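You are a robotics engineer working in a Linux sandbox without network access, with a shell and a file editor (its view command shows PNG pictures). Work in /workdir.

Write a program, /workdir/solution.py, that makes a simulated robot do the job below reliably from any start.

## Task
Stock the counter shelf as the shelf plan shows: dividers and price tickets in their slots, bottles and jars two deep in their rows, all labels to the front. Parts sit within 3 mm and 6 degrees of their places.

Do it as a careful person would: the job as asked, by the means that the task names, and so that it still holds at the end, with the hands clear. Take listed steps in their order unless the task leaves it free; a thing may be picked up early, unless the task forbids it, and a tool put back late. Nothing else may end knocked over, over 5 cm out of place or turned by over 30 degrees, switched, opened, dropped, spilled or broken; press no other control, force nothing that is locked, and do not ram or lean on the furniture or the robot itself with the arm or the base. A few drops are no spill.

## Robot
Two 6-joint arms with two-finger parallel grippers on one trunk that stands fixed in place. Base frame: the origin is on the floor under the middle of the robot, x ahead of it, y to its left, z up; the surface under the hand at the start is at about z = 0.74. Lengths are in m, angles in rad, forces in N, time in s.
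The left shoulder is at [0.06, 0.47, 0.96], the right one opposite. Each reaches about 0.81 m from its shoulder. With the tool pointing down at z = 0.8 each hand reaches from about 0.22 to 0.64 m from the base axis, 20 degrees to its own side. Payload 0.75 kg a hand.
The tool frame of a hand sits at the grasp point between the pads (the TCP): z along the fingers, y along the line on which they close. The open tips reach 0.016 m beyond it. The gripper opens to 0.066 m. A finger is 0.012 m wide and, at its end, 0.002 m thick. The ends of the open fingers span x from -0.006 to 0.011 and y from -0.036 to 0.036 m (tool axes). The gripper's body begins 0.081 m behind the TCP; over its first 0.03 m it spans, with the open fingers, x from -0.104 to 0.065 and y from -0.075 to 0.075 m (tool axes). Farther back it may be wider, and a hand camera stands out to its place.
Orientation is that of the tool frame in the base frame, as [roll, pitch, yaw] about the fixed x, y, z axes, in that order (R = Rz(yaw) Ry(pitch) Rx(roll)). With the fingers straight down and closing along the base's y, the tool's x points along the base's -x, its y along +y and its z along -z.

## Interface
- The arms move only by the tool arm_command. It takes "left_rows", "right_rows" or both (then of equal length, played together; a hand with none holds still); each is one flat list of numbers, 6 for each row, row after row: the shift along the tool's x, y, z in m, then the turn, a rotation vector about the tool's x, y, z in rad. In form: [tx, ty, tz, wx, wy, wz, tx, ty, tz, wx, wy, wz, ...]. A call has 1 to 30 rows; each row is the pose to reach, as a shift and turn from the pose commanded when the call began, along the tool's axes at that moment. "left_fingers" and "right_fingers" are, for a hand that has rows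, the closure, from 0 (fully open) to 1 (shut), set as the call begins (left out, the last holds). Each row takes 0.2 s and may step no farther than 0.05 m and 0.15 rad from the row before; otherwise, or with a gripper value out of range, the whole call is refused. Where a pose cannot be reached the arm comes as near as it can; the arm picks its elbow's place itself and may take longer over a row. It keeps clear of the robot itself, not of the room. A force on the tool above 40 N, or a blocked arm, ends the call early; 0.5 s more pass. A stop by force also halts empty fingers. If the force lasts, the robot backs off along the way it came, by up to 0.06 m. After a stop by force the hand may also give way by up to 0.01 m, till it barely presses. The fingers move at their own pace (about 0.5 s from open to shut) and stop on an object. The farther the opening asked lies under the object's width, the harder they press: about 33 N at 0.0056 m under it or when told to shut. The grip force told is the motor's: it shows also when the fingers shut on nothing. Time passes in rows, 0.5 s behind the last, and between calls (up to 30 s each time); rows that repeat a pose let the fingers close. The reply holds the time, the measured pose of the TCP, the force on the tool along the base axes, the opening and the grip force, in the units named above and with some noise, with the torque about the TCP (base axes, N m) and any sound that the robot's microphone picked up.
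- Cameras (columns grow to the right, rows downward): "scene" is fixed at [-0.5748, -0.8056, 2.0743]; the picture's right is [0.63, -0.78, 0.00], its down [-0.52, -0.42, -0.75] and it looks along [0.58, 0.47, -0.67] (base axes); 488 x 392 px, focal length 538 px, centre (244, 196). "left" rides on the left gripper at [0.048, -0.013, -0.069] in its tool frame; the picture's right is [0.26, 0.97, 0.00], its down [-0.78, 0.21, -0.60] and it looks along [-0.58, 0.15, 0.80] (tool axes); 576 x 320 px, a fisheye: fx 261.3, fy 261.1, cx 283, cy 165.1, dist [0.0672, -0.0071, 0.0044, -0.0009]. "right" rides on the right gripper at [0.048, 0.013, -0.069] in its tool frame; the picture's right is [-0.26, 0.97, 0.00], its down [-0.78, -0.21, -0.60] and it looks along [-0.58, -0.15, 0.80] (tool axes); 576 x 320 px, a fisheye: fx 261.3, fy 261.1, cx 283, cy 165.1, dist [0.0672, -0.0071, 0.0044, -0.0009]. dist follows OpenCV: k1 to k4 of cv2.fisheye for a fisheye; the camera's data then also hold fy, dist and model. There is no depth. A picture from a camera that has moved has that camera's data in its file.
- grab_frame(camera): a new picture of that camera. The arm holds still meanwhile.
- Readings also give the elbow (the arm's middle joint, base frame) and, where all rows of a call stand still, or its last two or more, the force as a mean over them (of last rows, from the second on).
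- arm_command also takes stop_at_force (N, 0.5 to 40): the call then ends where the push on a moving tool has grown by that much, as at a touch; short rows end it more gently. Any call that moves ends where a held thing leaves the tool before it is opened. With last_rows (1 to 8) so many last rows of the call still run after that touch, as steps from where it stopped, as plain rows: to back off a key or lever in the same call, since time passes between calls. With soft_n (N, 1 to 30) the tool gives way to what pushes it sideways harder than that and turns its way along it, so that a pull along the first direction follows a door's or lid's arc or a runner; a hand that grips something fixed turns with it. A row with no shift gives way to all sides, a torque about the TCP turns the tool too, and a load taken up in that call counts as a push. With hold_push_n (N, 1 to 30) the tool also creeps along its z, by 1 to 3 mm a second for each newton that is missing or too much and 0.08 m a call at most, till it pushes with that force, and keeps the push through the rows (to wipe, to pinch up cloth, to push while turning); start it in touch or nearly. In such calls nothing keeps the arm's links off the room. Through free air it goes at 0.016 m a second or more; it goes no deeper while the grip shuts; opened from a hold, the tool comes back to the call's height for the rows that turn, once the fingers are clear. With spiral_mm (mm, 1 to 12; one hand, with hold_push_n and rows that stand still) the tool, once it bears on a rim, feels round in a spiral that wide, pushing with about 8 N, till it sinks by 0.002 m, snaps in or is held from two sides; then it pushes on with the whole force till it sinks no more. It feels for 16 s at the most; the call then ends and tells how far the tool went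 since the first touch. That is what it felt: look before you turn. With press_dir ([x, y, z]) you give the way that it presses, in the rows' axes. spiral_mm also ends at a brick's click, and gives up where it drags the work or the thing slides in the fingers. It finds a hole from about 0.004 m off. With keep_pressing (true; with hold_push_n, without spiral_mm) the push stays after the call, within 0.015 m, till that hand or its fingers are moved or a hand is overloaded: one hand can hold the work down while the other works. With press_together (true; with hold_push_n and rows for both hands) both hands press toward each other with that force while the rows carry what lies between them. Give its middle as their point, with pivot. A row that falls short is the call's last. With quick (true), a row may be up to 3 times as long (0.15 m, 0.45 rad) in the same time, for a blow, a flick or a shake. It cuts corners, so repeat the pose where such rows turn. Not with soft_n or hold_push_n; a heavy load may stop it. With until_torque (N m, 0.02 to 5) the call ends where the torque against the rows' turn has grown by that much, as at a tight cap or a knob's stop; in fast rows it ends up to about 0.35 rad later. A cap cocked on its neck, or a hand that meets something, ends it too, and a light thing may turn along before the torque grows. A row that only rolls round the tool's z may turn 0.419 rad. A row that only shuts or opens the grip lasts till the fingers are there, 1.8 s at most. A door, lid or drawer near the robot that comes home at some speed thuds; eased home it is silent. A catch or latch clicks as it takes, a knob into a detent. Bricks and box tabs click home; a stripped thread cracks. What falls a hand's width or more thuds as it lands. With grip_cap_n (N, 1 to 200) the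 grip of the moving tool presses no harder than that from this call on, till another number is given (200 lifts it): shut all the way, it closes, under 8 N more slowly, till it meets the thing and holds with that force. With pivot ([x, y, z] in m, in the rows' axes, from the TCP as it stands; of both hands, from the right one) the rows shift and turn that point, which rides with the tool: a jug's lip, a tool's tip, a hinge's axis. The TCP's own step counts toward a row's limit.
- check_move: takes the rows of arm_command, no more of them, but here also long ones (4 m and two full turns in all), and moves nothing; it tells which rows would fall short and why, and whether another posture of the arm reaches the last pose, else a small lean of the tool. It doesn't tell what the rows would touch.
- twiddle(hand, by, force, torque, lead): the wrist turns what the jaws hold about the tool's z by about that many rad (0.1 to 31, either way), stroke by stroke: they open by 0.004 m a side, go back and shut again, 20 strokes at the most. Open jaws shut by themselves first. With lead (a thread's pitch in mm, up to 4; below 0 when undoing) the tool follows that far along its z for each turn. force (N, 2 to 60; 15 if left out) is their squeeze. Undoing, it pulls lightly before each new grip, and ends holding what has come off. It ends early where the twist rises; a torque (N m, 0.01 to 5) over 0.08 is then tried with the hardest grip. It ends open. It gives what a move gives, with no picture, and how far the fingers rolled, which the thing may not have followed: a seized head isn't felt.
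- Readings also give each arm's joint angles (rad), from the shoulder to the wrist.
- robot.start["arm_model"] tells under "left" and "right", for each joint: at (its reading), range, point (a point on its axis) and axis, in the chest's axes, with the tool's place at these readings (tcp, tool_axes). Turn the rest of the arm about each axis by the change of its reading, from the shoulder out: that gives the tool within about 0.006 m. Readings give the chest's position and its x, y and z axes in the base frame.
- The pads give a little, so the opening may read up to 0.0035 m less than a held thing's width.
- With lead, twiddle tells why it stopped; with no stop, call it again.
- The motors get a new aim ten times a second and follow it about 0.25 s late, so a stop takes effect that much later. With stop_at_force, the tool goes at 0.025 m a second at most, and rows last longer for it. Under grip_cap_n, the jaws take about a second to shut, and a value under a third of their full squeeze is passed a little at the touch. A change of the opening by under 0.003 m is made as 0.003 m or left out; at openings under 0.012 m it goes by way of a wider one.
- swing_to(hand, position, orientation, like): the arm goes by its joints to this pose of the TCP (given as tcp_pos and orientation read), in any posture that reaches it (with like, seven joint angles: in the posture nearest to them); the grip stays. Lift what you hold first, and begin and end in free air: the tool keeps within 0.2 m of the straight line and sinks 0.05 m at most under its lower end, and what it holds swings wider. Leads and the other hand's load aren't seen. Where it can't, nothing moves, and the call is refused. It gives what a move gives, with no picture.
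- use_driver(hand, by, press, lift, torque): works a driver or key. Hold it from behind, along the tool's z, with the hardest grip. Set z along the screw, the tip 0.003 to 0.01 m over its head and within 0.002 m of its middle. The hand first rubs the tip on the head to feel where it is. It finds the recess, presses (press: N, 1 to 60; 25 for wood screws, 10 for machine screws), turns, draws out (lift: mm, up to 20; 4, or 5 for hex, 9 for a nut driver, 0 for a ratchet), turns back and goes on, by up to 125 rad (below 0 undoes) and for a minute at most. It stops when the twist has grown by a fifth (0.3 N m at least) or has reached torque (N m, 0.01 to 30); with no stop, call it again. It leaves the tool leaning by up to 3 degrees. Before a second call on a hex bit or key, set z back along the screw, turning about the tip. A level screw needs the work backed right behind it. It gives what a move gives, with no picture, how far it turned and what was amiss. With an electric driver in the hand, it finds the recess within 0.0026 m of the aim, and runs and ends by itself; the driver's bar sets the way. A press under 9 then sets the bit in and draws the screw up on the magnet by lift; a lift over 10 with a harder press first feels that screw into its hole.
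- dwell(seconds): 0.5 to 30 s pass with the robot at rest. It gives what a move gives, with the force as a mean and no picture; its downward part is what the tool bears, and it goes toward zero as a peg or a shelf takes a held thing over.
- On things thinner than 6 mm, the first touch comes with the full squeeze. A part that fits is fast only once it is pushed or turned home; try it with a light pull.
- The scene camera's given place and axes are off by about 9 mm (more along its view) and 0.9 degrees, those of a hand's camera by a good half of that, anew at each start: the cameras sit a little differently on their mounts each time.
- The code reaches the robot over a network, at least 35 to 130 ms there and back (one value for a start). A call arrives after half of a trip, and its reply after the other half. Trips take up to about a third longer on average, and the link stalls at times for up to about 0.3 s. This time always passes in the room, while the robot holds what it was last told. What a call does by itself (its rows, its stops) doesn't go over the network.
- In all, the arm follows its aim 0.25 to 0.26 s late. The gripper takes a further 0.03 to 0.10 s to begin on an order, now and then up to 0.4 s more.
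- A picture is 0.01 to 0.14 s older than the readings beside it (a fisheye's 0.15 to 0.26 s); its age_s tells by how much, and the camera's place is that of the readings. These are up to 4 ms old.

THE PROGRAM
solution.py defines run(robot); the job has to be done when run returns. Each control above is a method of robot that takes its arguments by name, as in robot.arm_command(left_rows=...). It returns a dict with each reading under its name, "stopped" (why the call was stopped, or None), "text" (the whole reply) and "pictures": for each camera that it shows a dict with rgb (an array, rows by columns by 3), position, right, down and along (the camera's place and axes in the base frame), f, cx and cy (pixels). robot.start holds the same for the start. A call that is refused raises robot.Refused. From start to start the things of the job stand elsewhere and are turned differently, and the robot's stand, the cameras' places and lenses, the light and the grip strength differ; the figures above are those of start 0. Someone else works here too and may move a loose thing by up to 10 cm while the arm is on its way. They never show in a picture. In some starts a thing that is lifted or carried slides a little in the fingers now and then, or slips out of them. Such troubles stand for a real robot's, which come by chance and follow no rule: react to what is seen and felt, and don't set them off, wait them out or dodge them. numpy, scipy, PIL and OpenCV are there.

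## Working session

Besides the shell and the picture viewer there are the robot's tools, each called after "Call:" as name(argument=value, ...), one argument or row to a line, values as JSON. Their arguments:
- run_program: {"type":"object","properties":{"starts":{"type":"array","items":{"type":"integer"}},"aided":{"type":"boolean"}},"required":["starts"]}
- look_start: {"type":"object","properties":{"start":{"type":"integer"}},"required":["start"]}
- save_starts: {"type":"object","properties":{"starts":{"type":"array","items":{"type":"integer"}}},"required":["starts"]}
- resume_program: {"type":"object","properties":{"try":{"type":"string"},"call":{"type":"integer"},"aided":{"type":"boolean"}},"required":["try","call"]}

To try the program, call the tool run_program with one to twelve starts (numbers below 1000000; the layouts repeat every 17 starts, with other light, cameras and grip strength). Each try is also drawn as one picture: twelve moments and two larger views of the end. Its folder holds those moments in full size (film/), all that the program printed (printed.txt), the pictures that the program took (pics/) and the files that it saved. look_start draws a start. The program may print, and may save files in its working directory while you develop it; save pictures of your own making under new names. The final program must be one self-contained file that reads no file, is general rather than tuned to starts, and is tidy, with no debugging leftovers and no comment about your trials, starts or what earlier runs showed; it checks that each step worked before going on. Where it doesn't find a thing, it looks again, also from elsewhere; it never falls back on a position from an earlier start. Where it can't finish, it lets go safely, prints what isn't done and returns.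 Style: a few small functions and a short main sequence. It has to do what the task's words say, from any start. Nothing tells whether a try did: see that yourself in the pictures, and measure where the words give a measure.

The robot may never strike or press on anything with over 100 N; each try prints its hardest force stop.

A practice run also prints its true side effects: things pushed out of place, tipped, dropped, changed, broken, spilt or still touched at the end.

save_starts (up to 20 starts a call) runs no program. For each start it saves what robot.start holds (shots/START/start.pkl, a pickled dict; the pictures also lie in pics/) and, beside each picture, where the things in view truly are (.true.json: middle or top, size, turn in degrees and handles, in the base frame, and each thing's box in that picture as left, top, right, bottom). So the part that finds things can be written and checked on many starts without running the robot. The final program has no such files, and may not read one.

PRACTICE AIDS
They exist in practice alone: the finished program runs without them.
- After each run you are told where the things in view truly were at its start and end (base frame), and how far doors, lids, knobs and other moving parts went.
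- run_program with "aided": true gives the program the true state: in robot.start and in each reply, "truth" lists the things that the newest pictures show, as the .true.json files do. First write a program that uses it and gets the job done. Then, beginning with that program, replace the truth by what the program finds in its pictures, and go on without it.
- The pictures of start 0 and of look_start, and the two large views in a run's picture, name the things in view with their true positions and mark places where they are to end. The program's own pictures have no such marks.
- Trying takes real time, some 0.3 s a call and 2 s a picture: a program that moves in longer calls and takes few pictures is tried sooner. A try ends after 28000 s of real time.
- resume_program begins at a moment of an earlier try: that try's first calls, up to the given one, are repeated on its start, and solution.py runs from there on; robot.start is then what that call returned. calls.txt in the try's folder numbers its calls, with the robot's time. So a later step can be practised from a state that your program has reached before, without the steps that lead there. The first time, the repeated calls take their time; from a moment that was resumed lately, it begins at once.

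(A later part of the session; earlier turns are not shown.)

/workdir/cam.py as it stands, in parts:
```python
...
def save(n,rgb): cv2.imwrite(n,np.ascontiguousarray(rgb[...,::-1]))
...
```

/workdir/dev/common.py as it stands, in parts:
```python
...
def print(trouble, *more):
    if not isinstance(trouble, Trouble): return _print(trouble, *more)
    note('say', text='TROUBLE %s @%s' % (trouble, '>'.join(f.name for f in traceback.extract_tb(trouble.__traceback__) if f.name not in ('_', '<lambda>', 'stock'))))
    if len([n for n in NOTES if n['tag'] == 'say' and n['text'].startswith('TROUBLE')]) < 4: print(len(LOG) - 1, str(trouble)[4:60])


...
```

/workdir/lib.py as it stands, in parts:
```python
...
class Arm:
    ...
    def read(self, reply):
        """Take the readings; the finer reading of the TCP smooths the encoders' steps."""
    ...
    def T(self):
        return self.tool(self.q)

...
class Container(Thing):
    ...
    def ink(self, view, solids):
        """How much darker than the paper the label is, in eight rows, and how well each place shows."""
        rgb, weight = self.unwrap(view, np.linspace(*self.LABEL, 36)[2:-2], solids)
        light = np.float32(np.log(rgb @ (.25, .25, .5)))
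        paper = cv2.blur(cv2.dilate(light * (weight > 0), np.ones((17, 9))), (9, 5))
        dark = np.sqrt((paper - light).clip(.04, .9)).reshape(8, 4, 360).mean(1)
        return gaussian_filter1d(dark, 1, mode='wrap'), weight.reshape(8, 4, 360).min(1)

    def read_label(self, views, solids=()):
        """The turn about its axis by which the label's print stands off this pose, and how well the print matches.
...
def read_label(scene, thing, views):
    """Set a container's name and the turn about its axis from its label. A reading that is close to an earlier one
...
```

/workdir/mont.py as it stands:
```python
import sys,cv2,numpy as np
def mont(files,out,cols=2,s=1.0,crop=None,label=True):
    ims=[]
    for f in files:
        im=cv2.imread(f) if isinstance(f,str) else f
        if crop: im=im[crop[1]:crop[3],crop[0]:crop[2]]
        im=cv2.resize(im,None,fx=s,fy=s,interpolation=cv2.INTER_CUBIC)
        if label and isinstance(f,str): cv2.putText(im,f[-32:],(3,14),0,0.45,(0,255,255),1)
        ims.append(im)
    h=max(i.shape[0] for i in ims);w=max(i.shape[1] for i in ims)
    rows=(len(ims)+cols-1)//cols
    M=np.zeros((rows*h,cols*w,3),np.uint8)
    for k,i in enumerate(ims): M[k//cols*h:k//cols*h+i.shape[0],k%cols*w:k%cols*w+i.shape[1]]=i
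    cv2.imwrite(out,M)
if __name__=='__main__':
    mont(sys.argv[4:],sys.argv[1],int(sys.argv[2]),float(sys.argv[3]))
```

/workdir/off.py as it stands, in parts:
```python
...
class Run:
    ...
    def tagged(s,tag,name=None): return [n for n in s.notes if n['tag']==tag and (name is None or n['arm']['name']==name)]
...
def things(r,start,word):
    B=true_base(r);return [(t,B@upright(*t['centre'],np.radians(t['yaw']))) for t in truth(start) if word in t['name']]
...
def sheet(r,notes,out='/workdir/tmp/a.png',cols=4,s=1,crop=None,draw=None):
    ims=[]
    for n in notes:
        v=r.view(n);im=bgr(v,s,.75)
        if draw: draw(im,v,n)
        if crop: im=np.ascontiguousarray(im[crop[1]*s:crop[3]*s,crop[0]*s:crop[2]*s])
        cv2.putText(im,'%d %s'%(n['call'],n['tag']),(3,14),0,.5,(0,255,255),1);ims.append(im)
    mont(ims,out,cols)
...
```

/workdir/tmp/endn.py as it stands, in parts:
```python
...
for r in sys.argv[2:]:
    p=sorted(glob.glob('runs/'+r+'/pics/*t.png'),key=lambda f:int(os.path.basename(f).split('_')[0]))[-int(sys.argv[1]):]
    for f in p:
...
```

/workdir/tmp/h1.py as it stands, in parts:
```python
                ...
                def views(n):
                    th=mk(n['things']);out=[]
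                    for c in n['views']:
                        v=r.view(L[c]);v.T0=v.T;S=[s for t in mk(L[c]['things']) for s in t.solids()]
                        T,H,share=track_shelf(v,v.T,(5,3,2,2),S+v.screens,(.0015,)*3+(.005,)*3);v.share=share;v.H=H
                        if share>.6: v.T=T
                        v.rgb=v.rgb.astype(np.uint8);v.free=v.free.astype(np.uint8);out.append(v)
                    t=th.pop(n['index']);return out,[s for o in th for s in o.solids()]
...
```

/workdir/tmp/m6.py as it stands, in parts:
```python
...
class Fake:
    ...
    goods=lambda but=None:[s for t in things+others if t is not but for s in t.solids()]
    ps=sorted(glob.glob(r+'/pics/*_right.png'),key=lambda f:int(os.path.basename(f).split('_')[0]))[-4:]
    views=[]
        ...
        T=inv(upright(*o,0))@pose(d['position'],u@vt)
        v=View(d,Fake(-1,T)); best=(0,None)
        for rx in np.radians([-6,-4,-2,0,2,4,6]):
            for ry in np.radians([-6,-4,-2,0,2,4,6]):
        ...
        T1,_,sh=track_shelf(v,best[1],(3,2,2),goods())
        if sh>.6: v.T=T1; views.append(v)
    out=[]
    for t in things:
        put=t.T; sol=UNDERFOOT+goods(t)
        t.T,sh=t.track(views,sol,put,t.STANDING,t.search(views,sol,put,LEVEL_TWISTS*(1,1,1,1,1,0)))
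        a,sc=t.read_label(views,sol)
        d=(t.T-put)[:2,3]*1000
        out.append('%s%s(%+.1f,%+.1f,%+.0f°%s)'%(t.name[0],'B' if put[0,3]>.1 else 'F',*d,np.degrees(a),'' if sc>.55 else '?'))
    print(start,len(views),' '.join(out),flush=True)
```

View /workdir/tmp/b.png

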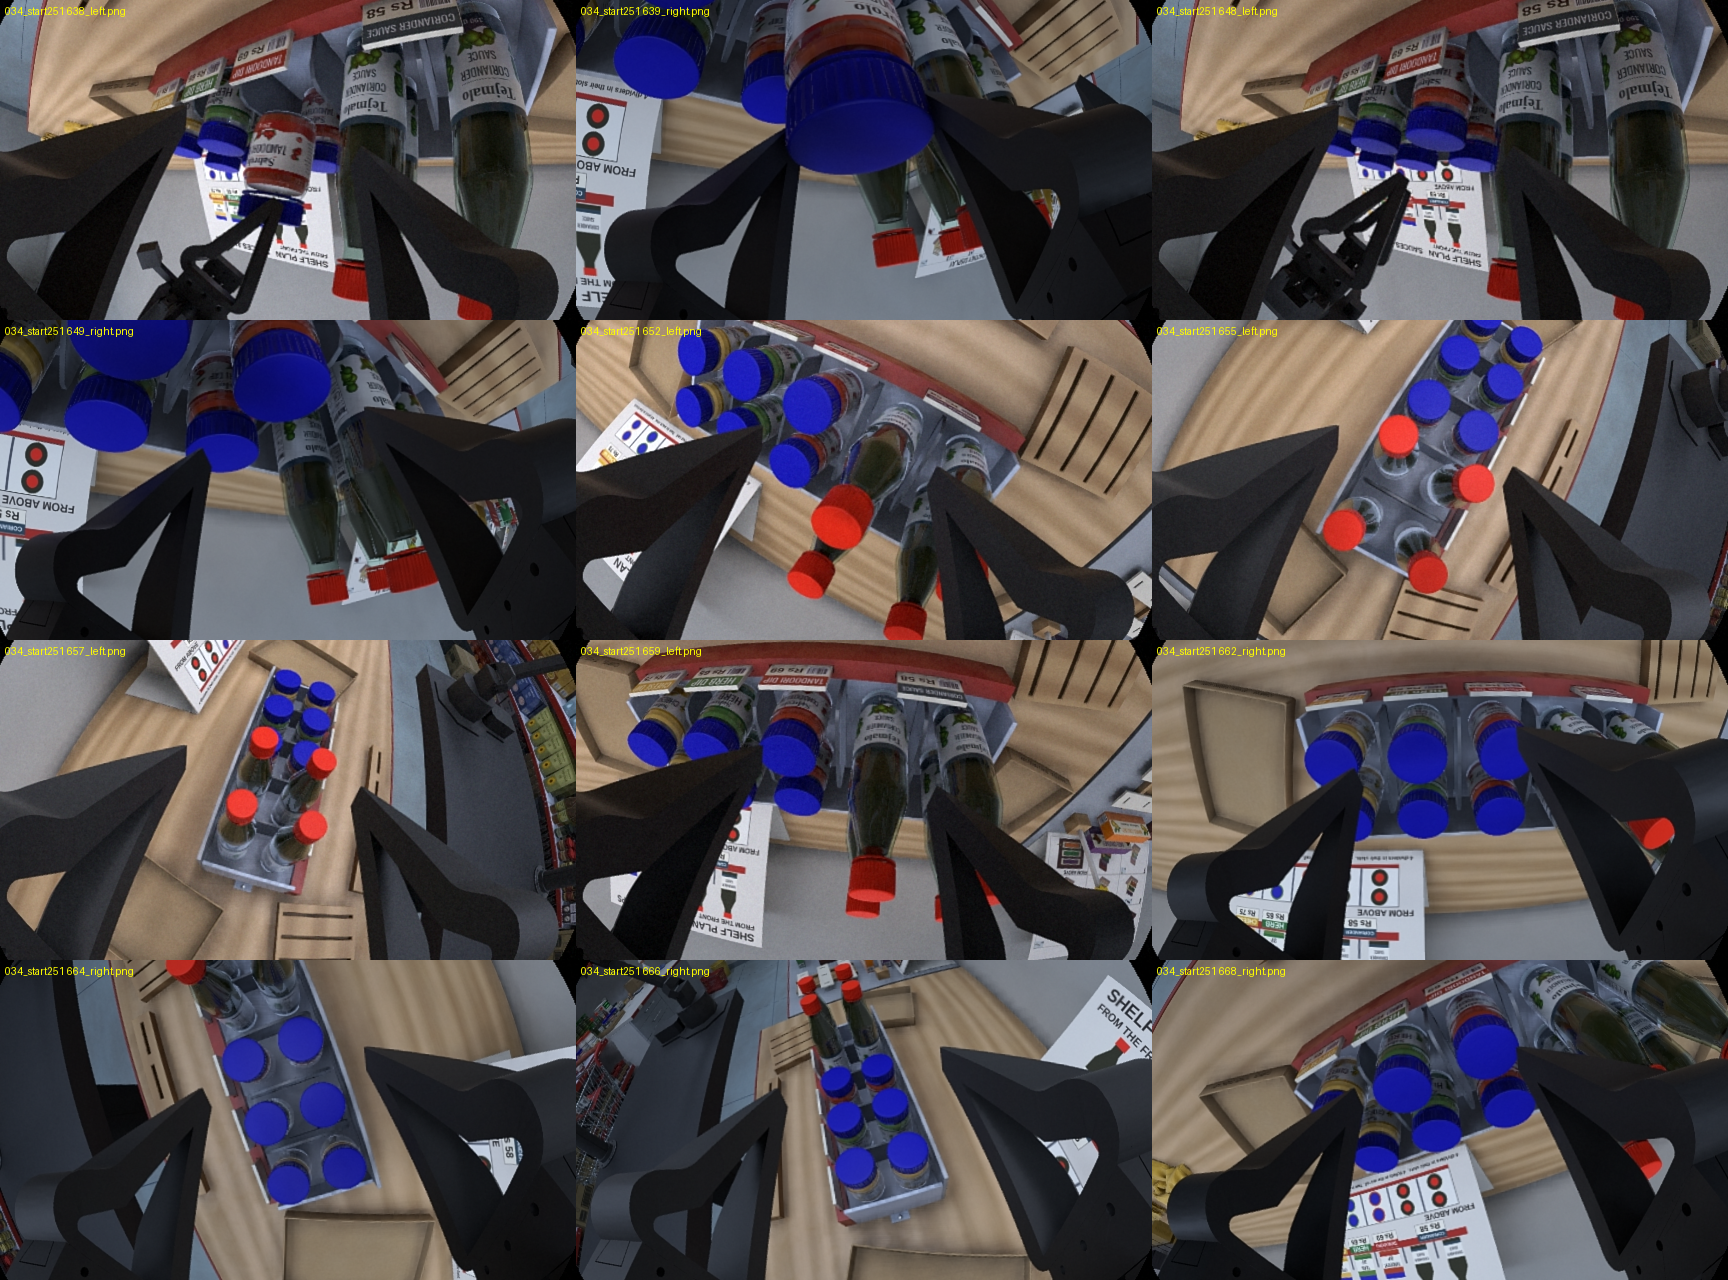

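View /workdir/tmp/a.png

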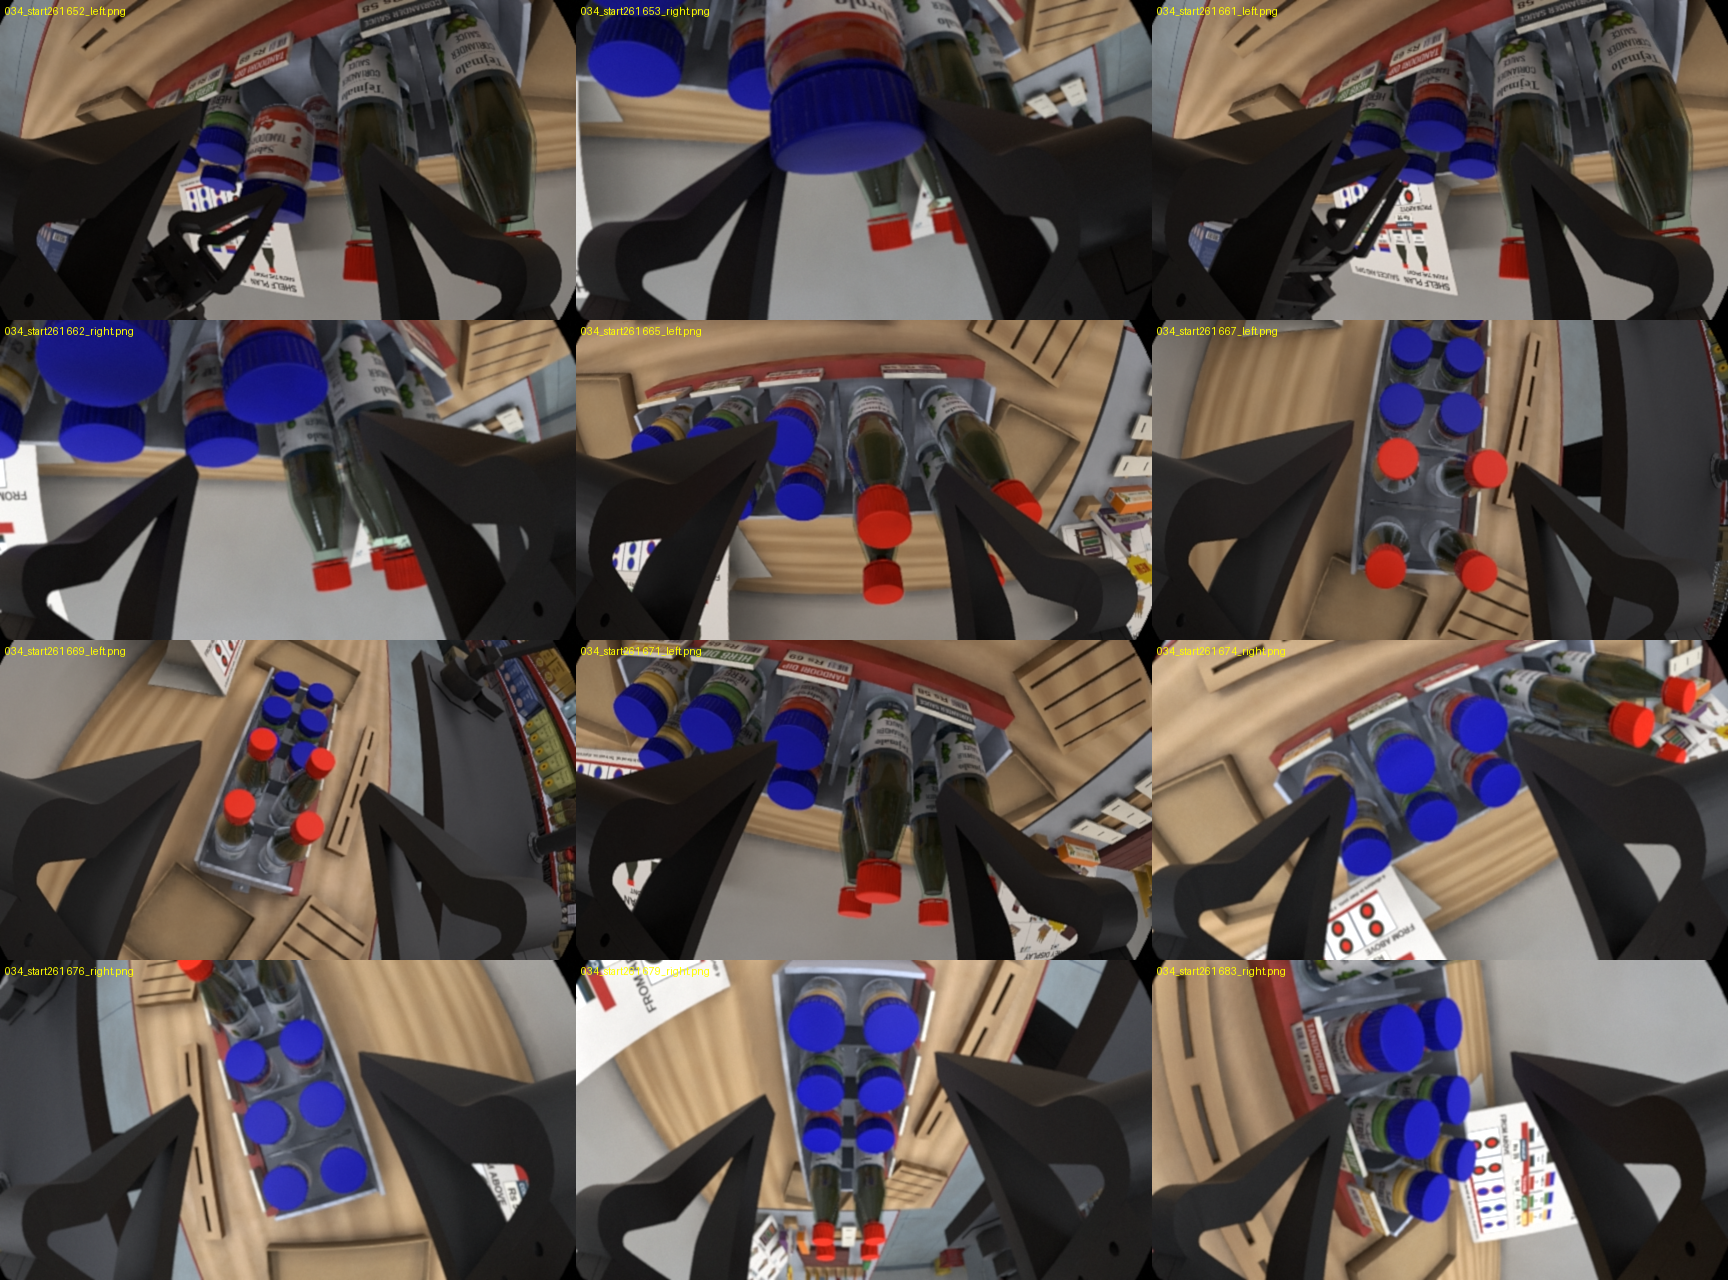

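```bash
cd /workdir && python3 - <<'E'
s=open('tmp/m6.py').read()
s=s.replace("'/pics/*_right.png'","'/pics/*t.png'").replace("[-4:]","[-8:]").replace("Fake(-1,T)","Fake(1 if 'left' in p else -1,T)")
s=s.replace("""        a,sc=t.read_label(views,sol)
""","""        reads=[t.read_label([v],sol) for v in views]; good=[(a,sc) for a,sc in reads if sc>.6]
        a,sc=(np.average([a for a,_ in good],weights=[s**4 for _,s in good]),max(s for _,s in good)) if good else max(reads,key=lambda r:r[1])
""")
open('tmp/m6.py','w').write(s)
E
export OMP_NUM_THREADS=1 OPENBLAS_NUM_THREADS=1; (python3 tmp/m6.py '034_start25[0-5]' > tmp/o1.txt &  python3 tmp/m6.py '034_start25[6-9]' > tmp/o2.txt; python3 tmp/m6.py '034_start26*' >> tmp/o2.txt; wait); cat tmp/o1.txt tmp/o2.txt
```

```text
250 6 tB(+0.5,+1.2,-0°) tF(-0.2,+1.6,+1°) hB(+0.2,-0.1,-1°) hF(+0.2,+1.6,-2°) cB(+0.0,+1.3,+4°) cF(-0.4,+0.8,-1°)
251 4 tB(+0.7,+0.1,-175°) tF(-0.1,+1.1,-2°) hB(-0.4,+0.7,-0°) hF(-0.9,+1.2,+1°?) cB(+0.9,+0.5,-2°) cF(-0.6,+1.2,+6°?)
252 8 tB(-0.0,-0.2,+1°) tF(-0.7,-1.2,-1°) hB(-0.0,+1.6,-2°) hF(-0.1,-0.1,-1°) cB(+0.4,+1.6,+1°) cF(-0.8,+0.7,+1°)
253 6 tB(+1.4,+0.6,-1°?) tF(-0.1,-1.4,+1°) hB(-0.4,-0.6,-0°) hF(-0.5,+1.2,-1°) cB(+0.2,+0.1,+2°) cF(-0.1,+0.8,+67°)
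254 5 tB(-0.7,-1.8,+2°) tF(+0.4,-1.3,+0°) hB(+0.4,-0.4,-1°) hF(-0.3,-0.7,-2°) cB(+0.1,-0.2,+1°?) cF(-1.3,+1.6,-1°)
255 5 tB(+0.7,+1.9,+2°) tF(+0.5,+0.3,-34°) hB(-0.1,+0.3,+0°) hF(+0.2,-0.4,-2°) cB(+1.7,+0.7,-1°) cF(-0.0,+0.1,-1°)
256 4 tB(+1.4,-1.0,+1°?) tF(+0.2,-0.8,+1°) hB(+0.1,-0.3,-1°) hF(-0.1,-1.5,-1°) cB(+0.2,-0.7,-0°) cF(-0.8,-0.2,-1°)
257 6 tB(+0.9,-0.8,+163°?) tF(+0.7,-1.4,-0°) hB(-1.0,-0.9,-0°) hF(-0.9,-1.3,-0°) cB(-0.2,-0.9,-1°) cF(-1.0,+1.1,-3°)
258 5 tB(+0.9,-0.8,+1°) tF(-0.8,-0.3,-0°) hB(-0.4,+0.5,-2°) hF(+0.8,+0.7,-1°) cB(+1.1,+2.2,+5°) cF(+0.7,+0.1,-1°)
259 4 tB(-0.9,-0.7,+165°?) tF(+0.2,-0.8,-0°) hB(+0.1,-1.6,+124°) hF(-0.0,+0.0,-0°) cB(+0.7,-0.6,-2°) cF(-0.6,+0.2,+1°)
260 6 tB(-1.2,-0.7,+2°) tF(+0.3,-0.8,-0°) hB(-0.9,-0.3,-0°) hF(-0.5,-0.5,-2°) cB(+0.4,+0.8,+1°?) cF(-0.5,-0.3,-1°)
261 5 tB(+0.8,-1.3,-2°?) tF(-0.8,-1.4,-25°) hB(-0.6,+0.1,+1°) hF(+0.3,-0.9,+2°) cB(-0.2,+0.9,-0°) cF(-0.8,+0.4,-1°)
```

```bash
cd /workdir && python3 - <<'E'
s=open('tmp/m6.py').read()
s=s.replace("    for t in things:\n        put=t.T;","    for t in (things[1],things[5]):\n        put=t.T;")
i=s.index("        out.append('%s%s(")
j=s.index("    print(start")
s=s[:i]+"""        shown=[(t.ink(v,sol)[1]>0).sum() for v in views]
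        out.append('| %sF %.1f mm '%(t.name[0],np.hypot(*d))+' '.join('%+.0f°(%.2f,n%d)'%(np.degrees(a),sc,n) for (a,sc),n in sorted(zip(reads,shown),key=lambda r:-r[1])[:3] if sc>.45))
"""+s[j:]
open('tmp/m7.py','w').write(s)
E
export OMP_NUM_THREADS=1 OPENBLAS_NUM_THREADS=1; (python3 tmp/m7.py '034_start25[0-5]' > tmp/o1.txt &  python3 tmp/m7.py '034_start25[6-9]' > tmp/o2.txt; python3 tmp/m7.py '034_start26*' >> tmp/o2.txt; wait); cat tmp/o1.txt tmp/o2.txt
```

```text
250 6 | tF 1.6 mm +2°(0.68,n1047) -0°(0.62,n1028) | cF 0.9 mm -2°(0.63,n1011) -1°(0.70,n854)
251 4 | tF 1.1 mm +17°(0.52,n792) -2°(0.56,n409) | cF 1.3 mm +6°(0.53,n903) +19°(0.56,n407)
252 8 | tF 1.4 mm -0°(0.65,n1039) -1°(0.75,n1010) -1°(0.81,n995) | cF 1.0 mm -3°(0.52,n1008) -0°(0.64,n1003) +1°(0.53,n946)
253 6 | tF 1.4 mm +1°(0.59,n1057) +1°(0.69,n1037) -16°(0.53,n830) | cF 0.8 mm -2°(0.55,n1015) -0°(0.70,n868) +172°(0.63,n522)
254 5 | tF 1.3 mm +1°(0.77,n1059) -0°(0.72,n997) +2°(0.58,n626) | cF 2.1 mm -1°(0.65,n947)
255 5 | tF 0.6 mm -1°(0.62,n1057) -0°(0.56,n1056) -24°(0.55,n802) | cF 0.0 mm -2°(0.49,n1019) -1°(0.62,n882) -0°(0.66,n534)
256 4 | tF 0.8 mm +1°(0.78,n1046) +1°(0.78,n1040) | cF 0.8 mm -3°(0.56,n1019) -1°(0.77,n889)
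257 6 | tF 1.6 mm -0°(0.80,n1065) -0°(0.71,n1057) -1°(0.79,n1025) | cF 1.4 mm -3°(0.56,n990) +1°(0.50,n921)
258 5 | tF 0.8 mm +1°(0.56,n1040) +1°(0.49,n965) -0°(0.68,n927) | cF 0.7 mm -1°(0.72,n1023) -122°(0.48,n717) +175°(0.51,n551)
259 4 | tF 0.8 mm -0°(0.68,n1002) -7°(0.57,n822) | cF 0.6 mm -129°(0.47,n992) +1°(0.61,n934)
260 6 | tF 0.8 mm -0°(0.72,n1035) -0°(0.76,n1005) +1°(0.45,n792) | cF 0.5 mm -129°(0.55,n1007) -2°(0.67,n870) -0°(0.67,n748)
261 5 | tF 1.6 mm -0°(0.68,n1019) -1°(0.49,n808) | cF 0.8 mm -1°(0.69,n869) -2°(0.48,n805)
```

```bash
cd /workdir && python3 - <<'E'
s=open('tmp/m7.py').read()
s=s.replace("[-8:]","[-10:]").replace("if sh>.6: v.T=T1; views.append(v)","v.name=os.path.basename(p)[:5]; print(v.name,round(sh,2),end='; ')\n        if sh>.4: v.T=T1; views.append(v)")
s=s.replace("'%+.0f°(%.2f,n%d)'%(np.degrees(a),sc,n) for (a,sc),n in sorted(zip(reads,shown),key=lambda r:-r[1])[:3] if sc>.45","'%s %+.0f°(%.2f,n%d)'%(v.name,np.degrees(a),sc,n) for (a,sc),n,v in zip(reads,shown,views) if sc>.45")
s=s.replace("[-6,-4,-2,0,2,4,6]","np.arange(-7,7.1,1.75)")
open('tmp/m8.py','w').write(s)
E
export OMP_NUM_THREADS=1 OPENBLAS_NUM_THREADS=1; python3 tmp/m8.py '034_start251'; python3 - <<'E'
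from PIL import Image
a=Image.open('/workdir/runs/034_start251/pics/659_left.png').crop((30,0,290,170)).rotate(180).resize((1040,680),Image.LANCZOS)
b=Image.open('/workdir/runs/034_start251/pics/662_right.png').crop((130,20,400,190)).rotate(180).resize((1040,680),Image.LANCZOS)
M=Image.new('RGB',(1040,1360));M.paste(a,(0,0));M.paste(b,(0,680));M.save('/workdir/tmp/a.png')
E
```

```text
648_l 0.36; 649_r 0.6; 652_l 0.41; 655_l 0.68; 657_l 0.87; 659_l 0.4; 662_r 0.49; 664_r 0.75; 666_r 0.63; 668_r 0.53; 251 8 | tF 0.4 mm 655_l +17°(0.51,n800) 657_l -1°(0.57,n432) 668_r +1°(0.75,n904) | cF 1.1 mm 655_l +20°(0.56,n417) 662_r -1°(0.56,n933) 666_r +6°(0.53,n903) 668_r -125°(0.59,n937)
```

View /workdir/tmp/a.png

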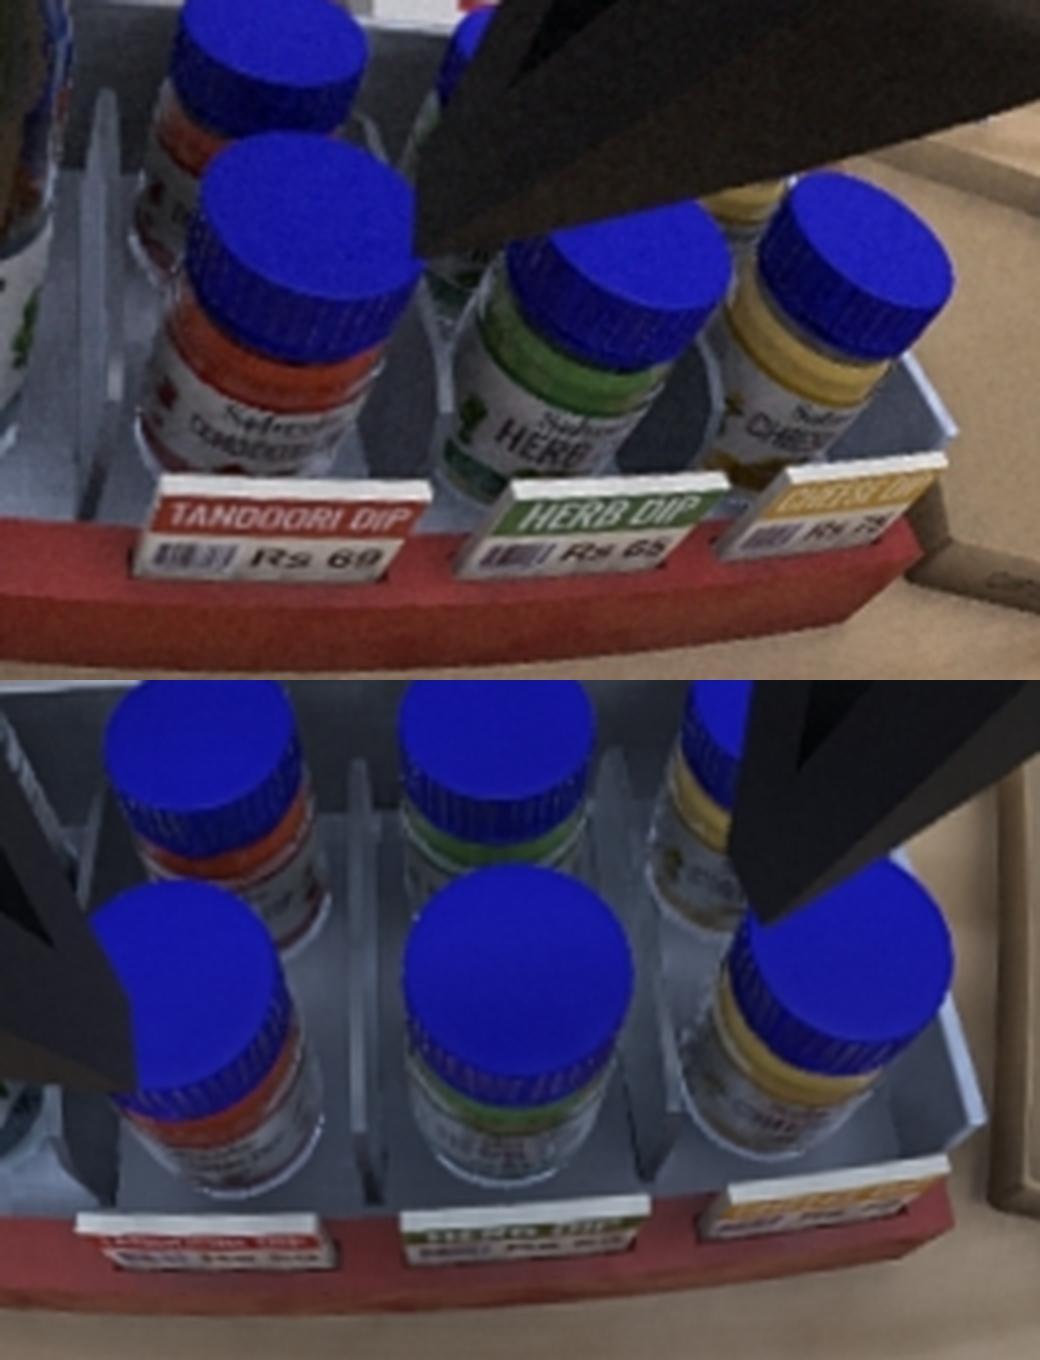

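```bash
cd /workdir
ls dev; cat dev/common.py dev/full.py; sed -n 1,200p off.py | cut -c1-200; grep -c "left the tool" runs/0{2[1-9],3*}_*/printed.txt | grep -v ":0" | wc -l; grep -h "left the tool" runs/0{2[1-9],3*}_*/printed.txt | grep -o "row [0-9]*" | sort -k2 -n | uniq -c | tr '\n' ';'
```

```text
common.py
creep.py
div1.py
full.py
ins1.py
ins2.py
ins3.py
probe.py
rec.py
settle1.py
stall.py
surv2.py
survey.py


rad = np.radians
SCENE = []


def mm(x):
    return ' '.join('%.1f' % (v * 1e3) for v in np.ravel(x))


def tw(x):
    return mm(x[:3]) + '/' + ' '.join('%.1f' % v for v in np.degrees(x[3:]))


def things_state():
    return [(type(t).__name__, t.name, t.T.copy()) for s in SCENE for t in s.things]


def hook(owner, name):
    def wrap_it(new):
        old = getattr(owner, name) if not isinstance(owner, dict) else owner[name]
        f = lambda *a, **k: new(old, *a, **k)
        owner.__setitem__(name, f) if isinstance(owner, dict) else setattr(owner, name, f)
    return wrap_it


@hook(Scene, '__init__')
def _(old, self, robot):
    old(self, robot); SCENE[:] = [self]


@hook(Arm, 'look')
def _(old, self):
    import sys
    v = old(self); v.call = len(LOG) - 1
    names, f = [], sys._getframe()
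    while f:
        if f.f_code.co_name not in ('_', '<lambda>', 'look_again', '<listcomp>'): names.append(f.f_code.co_name)
        f = f.f_back
    note('look', why=names[0], arm=arm_state(self), things=things_state())
    return v


@hook(Scene, 'prepare')
def _(old, self):
    old(self)
    for a in self.arms: note('cal', arm=arm_state(a))


@hook(Scene, 'sort_out')
def _(old, self, kind, views, count, middle, z):
    t = time.process_time(); out = old(self, kind, views, count, middle, z)
    note('sort', kind=kind.__name__, views=[v.call for v in views], count=count, things=things_state(), found=[(t.name, t.T.copy()) for t in out], cpu=time.process_time() - t)
    return out


def say(*a):
    note('say', text=' '.join(map(str, a)))


@hook(globals(), 'refine')
def _(old, scene, thing, views, frame=None):
    import sys
    h = scene.holder(thing); T0 = thing.T.copy(); why = sys._getframe(2).f_code.co_name
    rec = dict(why=why, kind=type(thing).__name__, name=thing.name, index=scene.things.index(thing), before=T0, views=[v.call for v in views], frame=frame,
               holder=h and arm_state(h), things=things_state())
    try:
        old(scene, thing, views, frame)
    finally:
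        note('refine', after=thing.T.copy(), share=SHARE[0], **rec)


SHARE = [0]


@hook(Thing, 'track')
def _(old, *a, **k):
    out = old(*a, **k); SHARE[0] = out[1]; return out


@hook(Container, 'read_label')
def _(old, self, views, solids=()):
    out = old(self, views, solids); note('label', kind=type(self).__name__, name=self.name, angle=out[0], score=out[1], T=self.T.copy(), views=[v.call for v in views]); return out


@hook(Arm, 'settle')
def _(old, self, target, point, within, *a, **k):
    n = len(LOG); old(self, target, point, within, *a, **k)
    note('settle', ok=np.linalg.norm(self.miss(target, point) / within) < 1 + .07 * (len(LOG) - n - 1), calls=len(LOG) - n, miss=self.miss(target, point), arm=arm_state(self), load=self.load and type(self.load).__name__)


@hook(Arm, 'follow')
def _(old, self, path, *a, **k):
    old(self, path, *a, **k); note('follow', name=self.name, q=self.q, target=self.target, command=self.command, heading=self.heading, bias=self.bias, load=self.load and type(self.load).__name__)


for _name in 'move_plate', 'move_container':
    @hook(globals(), _name)
    def _(old, scene, thing):
        note('move', kind=type(thing).__name__, name=thing.name, T=thing.T.copy())
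        ok = False
        try:
            ok = old(scene, thing); return ok
        finally:
            place = min(thing.places(), key=thing.off)
            note('moved', kind=type(thing).__name__, name=thing.name, T=thing.T.copy(), stocked=bool(ok), off=min(between(np.array(thing.ways(place)), thing.T), key=np.linalg.norm))


_print = print


def print(trouble, *more):
    if not isinstance(trouble, Trouble): return _print(trouble, *more)
    note('say', text='TROUBLE %s @%s' % (trouble, '>'.join(f.name for f in traceback.extract_tb(trouble.__traceback__) if f.name not in ('_', '<lambda>', 'stock'))))
    if len([n for n in NOTES if n['tag'] == 'say' and n['text'].startswith('TROUBLE')]) < 4: print(len(LOG) - 1, str(trouble)[4:60])


@hook(globals(), 'slide_in')
def _(old, arm, slot):
    n = len(LOG); ok = old(arm, slot); say('slide', arm.name[0], ok, len(LOG) - n); return ok


@hook(globals(), 'pick')
def _(old, scene, arm, thing, grasp):
    T = thing.T @ grasp
    say('pick', arm.name[0], 'tilt %.0f heading %.0f' % (np.degrees(np.arccos(-T[2, 2])), np.degrees(np.arctan2(T[1, 2], T[0, 2]))), 'cam', 'under' if T[2, 0] < 0 else 'over')
    old(scene, arm, thing, grasp)
_run = run


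@recorded
def run(robot):
    try:
        _run(robot)
    finally:
        print(' '.join(n['kind'][0] + '-+'[int(n['stocked'])] for n in NOTES if n['tag'] == 'moved'))
        robot.grab_frame(camera='scene')
"""offline helpers"""
from lib import *
import pickle,glob,json,os
from mont import mont
np.set_printoptions(precision=4,suppress=True,linewidth=200)
class NOBODY:
    solids=staticmethod(lambda:[])
class Run:
    def __init__(s,d):
        s.dir=d if d.startswith('/') else '/workdir/runs/'+d;s.log,s.notes=pickle.load(open(s.dir+'/log.pkl','rb'));s.start=s.log[0][2]
        files=sorted([f for f in glob.glob(s.dir+'/pics/*.png') if not os.path.basename(f).startswith('000')],key=lambda f:int(os.path.basename(f).split('_')[0]))
        calls=[i for i,l in enumerate(s.log) if l[0]=='grab_frame'];s.files=dict(zip(calls[::-1],files[::-1]))
    def picture(s,n,name):
        p=dict(s.log[n][2]['pictures'][name]);p['rgb']=cv2.imread(s.files[n])[...,::-1].copy();return p
    def arm(s,state):
        a=Arm(s,state['name']);vars(a).update({k:v for k,v in state.items() if k!='partner'});a.other=s.arm(state['partner']) if 'partner' in state else NOBODY;return a
    def view(s,note,key='arm'):
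        a=s.fresh(s.arm(note[key]),note['call']);n=note['call']
        while a.name not in s.log[n][2].get('pictures',{}): n-=1
        v=View(s.picture(n,a.name),a);v.call=n;return v
    def fresh(s,a,n):
        while 'left_tcp_pos' not in s.log[n][2]: n-=1
        for x in a,a.other:
            if x is not NOBODY: x.read(s.log[n][2])
        return a
    def tagged(s,tag,name=None): return [n for n in s.notes if n['tag']==tag and (name is None or n['arm']['name']==name)]
def bgr(v,s=1,gamma=1):
    im=(255*(v.rgb[...,::-1].clip(0,255)/255)**gamma).astype(np.uint8)
    return cv2.resize(im,None,fx=s,fy=s,interpolation=cv2.INTER_CUBIC) if s!=1 else np.ascontiguousarray(im)
def dots(im,uv,s=1,c=(0,255,0),r=1):
    for u in np.reshape(uv,(-1,2)): cv2.circle(im,tuple(np.int32((u+.5)*s).tolist()),r,c,-1)
    return im
def truth(start):
    T={}
    for f in glob.glob(f'/workdir/shots/{start%17}/pics/*.true.json'):
        for t in json.load(open(f))['things']: T[(t['name'],tuple(t['centre']))]=t
    return list(T.values())
def true_base(r):
    l,rr=[r.arm(r.tagged('cal',h)[-1]['arm']).shoulder for h in('left','right')]
    d=l-rr;yaw=np.arctan2(d[1],d[0])-np.pi/2;m=(l+rr)/2
    return upright(m[0],m[1],0,yaw)@pose((-.06,0,0))
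def things(r,start,word):
    B=true_base(r);return [(t,B@upright(*t['centre'],np.radians(t['yaw']))) for t in truth(start) if word in t['name']]
def zoom(v,P,f=900,w=500,h=400,gamma=.7):
    "upright pinhole picture toward P; returns image and a projector"
    e=v.T[:3,3];z=unit(np.array(P)-e);x=np.cross(z,Z) if abs(z[2])<.97 else np.cross(z,X)*-1;x=unit(x);R=np.c_[x,np.cross(z,x),z]
    g=np.stack(np.meshgrid((np.arange(w)-w/2)/f,(np.arange(h)-h/2)/f),-1);g=np.concatenate([g,np.ones((h,w,1))],-1)@R.T
    uv=v.project(e+g).astype(np.float32);im=cv2.remap(bgr(v,1,gamma),uv,None,cv2.INTER_CUBIC)
    def pr(Q):
        Q=(np.asarray(Q)-e)@R;return Q[...,:2]/Q[...,2:]*f+(w/2,h/2)
    return im,pr
SURVEYS={int(d.split('start')[1]):d for d in sorted(glob.glob('/workdir/runs/00[78]_start*'))}
def sheet(r,notes,out='/workdir/tmp/a.png',cols=4,s=1,crop=None,draw=None):
    ims=[]
    for n in notes:
        v=r.view(n);im=bgr(v,s,.75)
        if draw: draw(im,v,n)
        if crop: im=np.ascontiguousarray(im[crop[1]*s:crop[3]*s,crop[0]*s:crop[2]*s])
        cv2.putText(im,'%d %s'%(n['call'],n['tag']),(3,14),0,.5,(0,255,255),1);ims.append(im)
    mont(ims,out,cols)
def shelf_at(r):
    p=inv(true_base(r))[:2,3]*1e3;return np.array([np.round((p[0]-30)/50)*50+30,np.round((p[1]-25)/50)*50+25])/1e3
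def mm(x): return ' '.join('%.1f'%(v*1e3) for v in np.ravel(x))
def tw(x): return mm(x[:3])+'/'+' '.join('%.1f'%v for v in np.degrees(x[3:]))
KINDS={k.__name__:k for k in(Divider,Ticket,Bottle,Jar)}
def truth_at(r,call,kind,T):
    "true pose (top middle, upright assumed) of the thing nearest to T at this call"
    if not hasattr(r,'shelf'): r.shelf=shelf_at(r)
    L=r.log[call][2].get('truth')
    if not L: return None
    k=KINDS[kind];c=apply(T,(0,0,-k.HEIGHT/2));best=None
    for t in L:
        if kind.lower() in t['name']:
            p=np.array(t['centre'])-(*r.shelf,0)
            if best is None or np.linalg.norm(p-c)<np.linalg.norm(best[0]-c): best=p,t
    return best and (c-best[0],np.degrees(wrap(yaw_of(T)-np.radians(best[1]['yaw']))) if k is not Divider else np.degrees(wrap(2*(yaw_of(T)-np.radians(best[1]['yaw'])))/2),best[1])
def looks(r): return {n['call']:n for n in r.tagged('look')}
def mk(state): return [KINDS[k](T,n) for k,n,T in state]
def overlay(r,n,size=(450,340),which='after',gamma=.7):
    "zoomed pictures of a refine note, with the fitted edges"
    th=mk(n['things']);t=th.pop(n['index']);t.T=n[which];S=UNDERFOOT+[s for o in th for s in o.solids()];out=[];L=looks(r)
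    for c in n['views']:
        v=r.view(L[c]);P=apply(t.T,(0,0,-t.HEIGHT/2));d=np.linalg.norm(P-v.T[:3,3])
        im,pr=zoom(v,P,min(size)*d/(max(t.HEIGHT,getattr(t,'LENGTH',0)*.8)+.04),*size,gamma)
        e=t.visible_edges(v,t.T,S)
        if len(e):
            uv,nr,st=find_edges(v,e,inv(t.T)@v.T,2);ok=(st>2.5)&(abs(((uv-v.project(apply(t.T,e[:,:3])))*nr).sum(1))<1.2)
            dots(im,pr(apply(t.T,e[ok,:3]))-.5,1,(0,255,0),1);dots(im,pr(apply(t.T,e[~ok,:3]))-.5,1,(0,0,255),1)
        cv2.putText(im,'%d %s %s %.2f'%(c,L[c]['arm']['name'][0],n['why'],n['share']),(3,14),0,.5,(0,255,255),1);out.append(im)
    return out
def scene_at(r,call):
    "offline scene as of the last look at or before this call, with the arms as at this call"
    n=[n for n in r.tagged('look') if n['call']<=call][-1];sc=Scene(r);sc.things=mk(n['things'])
    for a in sc.arms:
        st=n['arm'] if n['arm']['name']==a.name else n['arm']['partner'];vars(a).update({k:v for k,v in st.items() if k!='partner'})
        a.open_view=r.view([x for x in r.tagged('look',a.name) if x['why']=='calibrate'][-1])
    for m in r.notes:
        if n['call']<=m['call']<=call and m['tag']=='refine':
            sc.things[m['index']].T=m['after']
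    for m in r.tagged('follow'):
        if m['call']<=call:
            a=sc.arms[m['name']=='right'];a.q,a.target,a.command=m['q'],m['target'],m['command']
    return sc
6
      1 row 5;      2 row 6;      1 row 7;      1 row 9;      4 row 10;      1 row 14;      1 row 15;
```

```bash
cd /workdir && cat dev/rec.py | cut -c1-220; sed -n 1,197p src/a_geometry.py | grep -n "^def \|^[A-Z]" | cut -c1-170; grep -n "def unsurveyed" -A8 src/d_shelf.py
```

```text
import pickle, traceback, time
np.set_printoptions(precision=4, suppress=True, linewidth=200)
LOG = []
NOTES = []


class Recorder:
    def __init__(self, robot):
        self.robot, self.start, self.Refused = robot, robot.start, robot.Refused
        self.keep('start', {}, robot.start)

    def keep(self, name, args, reply):
        r = dict(reply)
        r['pictures'] = {k: {a: b for a, b in p.items() if a != 'rgb'} for k, p in (reply.get('pictures') or {}).items()}
        LOG.append((name, args, r))

    def __getattr__(self, name):
        def call(**args):
            try:
                reply = getattr(self.robot, name)(**args)
            except self.robot.Refused as e:
                LOG.append((name, args, {'refused': str(e)}))
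                raise
            self.keep(name, dict(args), reply)
            return reply
        return call


def note(tag, **what):
    NOTES.append(dict(what, tag=tag, call=len(LOG) - 1))


def arm_state(a, first=True):
    if first:
        return dict(arm_state(a, False), partner=arm_state(a.other, False))
    return {k: np.copy(v) if isinstance(v, np.ndarray) else v for k, v in vars(a).items() if k in ('name', 'base', 'offset', 'mount', 'q', 'opening', 'command', 'heading', 'bias', 'target', 'hold')}


def recorded(main):
    def run(robot):
        try:
            main(Recorder(robot))
        except Exception:
            t = traceback.format_exc(); note("crash", text=t); print(t.strip().split("\n")[-1][:150])
        finally:
            pickle.dump((LOG, NOTES), open('log.pkl', 'wb'))
    return run

3:All places are in the shelf's frame: origin under the middle of the red rail's front, x into the
13:X, Y, Z = np.eye(3)
22:def turn(axis, angle):
33:def pose(p=(0, 0, 0), R=np.eye(3)):
40:def upright(x, y, z, yaw=0.):
44:def inv(T):
48:def apply(T, points):
52:def shifted(T, by):
56:def nudge(T, twist):
61:def between(A, B):
67:def yaw_of(T):
71:def wrap(angle):
75:def unit(v):
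79:def aim(heading, tilt, roll=0.):
84:def lattice(*axes):
88:def jacobian(f, x, step=1e-5):
93:def solve(f, spread, x=None, rounds=3, outlier=1.):
107:def block(low, high, T=np.eye(4)):
113:def column(radius, low, high, T):
117:def ball(middle, radius):
121:def skin(solid):
128:def distance(points, solid):
137:def gap(points, radii, solids, most=.04):
150:def hidden(eye, points, solids):
170:LIMITS = np.array([[-3.054, -1.815, .035, -3.054, -1.833, -3.054], [3.054, 1.222, 3.107, 3.054, 1.85, 3.054]])
171:UPPER_ARM, ELBOW_BEND, FOREARM, HAND = np.hypot(.0595, .3), np.arctan2(.0595, .3), .3, .1998
174:def shoulder(side):
178:def links(side, q):
186:def inverse_kinematics(side, T):
138:def unsurveyed():
139-    """Room that the goods and the posters may fill, for as long as they have not been looked at."""
140-    return [block((-.3, -.8, .7), (.6, .8, .85)), block((0, .2, .7), (.6, .8, .945)), block((.25, -.8, .7), (.6, .15, 1.02))]
141-
142-
143-def first_sighting(view, span):
144-    """The best fit of the shelf in a view; the slots repeat, so the lanes beside the best guess are tried as well."""
145-    if span > .1:
146-        view.T = seek_shelf(view, span, .008)
```

```bash
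cd /workdir && sed -n 76,135p src/a_geometry.py; python3 tl.py 033_start223 722 760 | cut -c1-170 | head -30; cat runs/026_start160/printed.txt | cut -c1-200; python3 - <<'E'
from off import *
r=Run('033_start223'); L=[n for n in r.tagged('look') if n['call']>729]
print([(n['call'],n['why']) for n in L][:20]); print([(k,n,T[:3,3].round(3).tolist()) for k,n,T in L[0]['things'] if k=='Jar'])
sheet(r,L[:9],cols=3)
E
```

```text
    return v / np.linalg.norm(v, axis=-1, keepdims=True)


def aim(heading, tilt, roll=0.):
    """Tool axes leaning by tilt from straight down toward heading. At roll 0 the camera is underneath."""
    return turn(2, heading) @ turn(1, np.pi - np.asarray(tilt)) @ turn(2, roll)


def lattice(*axes):
    return np.stack(np.meshgrid(*axes, indexing='ij'), -1).reshape(-1, len(axes))


def jacobian(f, x, step=1e-5):
    r = f(x)
    return r, np.stack([(f(x + step * e) - r) / step for e in np.eye(len(x))], -1)


def solve(f, spread, x=None, rounds=3, outlier=1.):
    """Robust least squares on f(x), with x held near zero by its spread. Gives x, its information and f(x)."""
    spread = np.asarray(spread, float)
    x = np.zeros(len(spread)) if x is None else x
    for _ in range(rounds):
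        r, J = jacobian(f, x)
        w = 1 / (1 + (r / outlier) ** 2)
        H = J.T @ (J * w[:, None]) + np.diag(spread ** -2)
        x = x - np.linalg.solve(H, J.T @ (w * r) + x / spread ** 2)
    return x, H, f(x)


# ---------------------------------------------------------------- solids

def block(low, high, T=np.eye(4)):
    """A solid is its middle's pose, its half sizes and a radius that is added round about its z."""
    low, high = np.array(low, float), np.array(high, float)
    return T @ pose((low + high) / 2), abs(high - low) / 2, 0.


def column(radius, low, high, T):
    return T @ pose((0, 0, (low + high) / 2)), np.array([0, 0, (high - low) / 2]), radius


def ball(middle, radius):
    return pose(middle), np.zeros(3), radius


def skin(solid):
    """Points spread over a solid's surface."""
    T, half, radius = solid
    grid = lattice(np.linspace(-1, 1, 3 if radius else 5), (-1, 0, 1), (-1, 0, 1))
    return apply(T, grid * half + radius * unit(grid * (1, 1, 0) + 1e-9))


def distance(points, solid):
    T, half, radius = solid
    if not half.any():
        return np.linalg.norm(points - T[:3, 3], axis=-1) - radius
    d = abs((points - T[:3, 3]) @ T[:3, :3]) - half
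    side = np.hypot(np.maximum(d[..., 0], 0), np.maximum(d[..., 1], 0)) - radius
    return np.hypot(np.maximum(side, 0), np.maximum(d[..., 2], 0)) + np.minimum(np.maximum(side, d[..., 2]), 0)

   723 take 0.98 d -0.1 0.2 -0.2/-0.0 -0.0 -0.0 | err 36.9 -232.3 -25.9 -0.1
   726 settle r True 2 -1.3 0.7 -1.2
 => 729 False 34.9 -28.9 123.4/0.5 0.2 -0.0
   729 * TROUBLE the right arm has stopped: stopped in row 17 (right hand): the held thing left the tool; the commanded pose is now the measured one @move_container>set_d
   737 sort Jar 1 []
   739 sort Jar 2 []
   741 sort Jar 3 []
   744 sort Jar 4 []
   746 sort Jar 5 []
   748 sort Jar 1 []
   750 sort Jar 2 []
   752 sort Jar 3 []
   755 sort Jar 4 []
   757 sort Jar 5 []
   759 sort Jar 1 []
Not done: 1 of the 6 jars.
D+ D+ D+ D+ T+ T+ T+ T+ B+ B- B+ B- B+ B- B+ J+ J+ J+ J+ J+
[(737, 'survey'), (739, 'survey'), (741, 'survey'), (744, 'survey'), (746, 'survey'), (748, 'survey'), (750, 'survey'), (752, 'survey'), (755, 'survey'), (757, 'survey'), (759, 'survey'), (761, 'survey'), (763, 'survey'), (765, 'survey'), (767, 'survey'), (770, 'review'), (772, 'review'), (774, 'review'), (776, 'review'), (779, 'review')]
[('Jar', 'herb', [0.125, -0.081, 0.858]), ('Jar', 'herb', [0.055, -0.079, 0.859]), ('Jar', 'tandoori', [0.124, 0.001, 0.859]), ('Jar', 'cheese', [0.125, -0.16, 0.859]), ('Jar', 'cheese', [0.026, -0.195, 0.982]), ('Jar', 'tandoori', [0.054, 0.0, 0.858])]
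```

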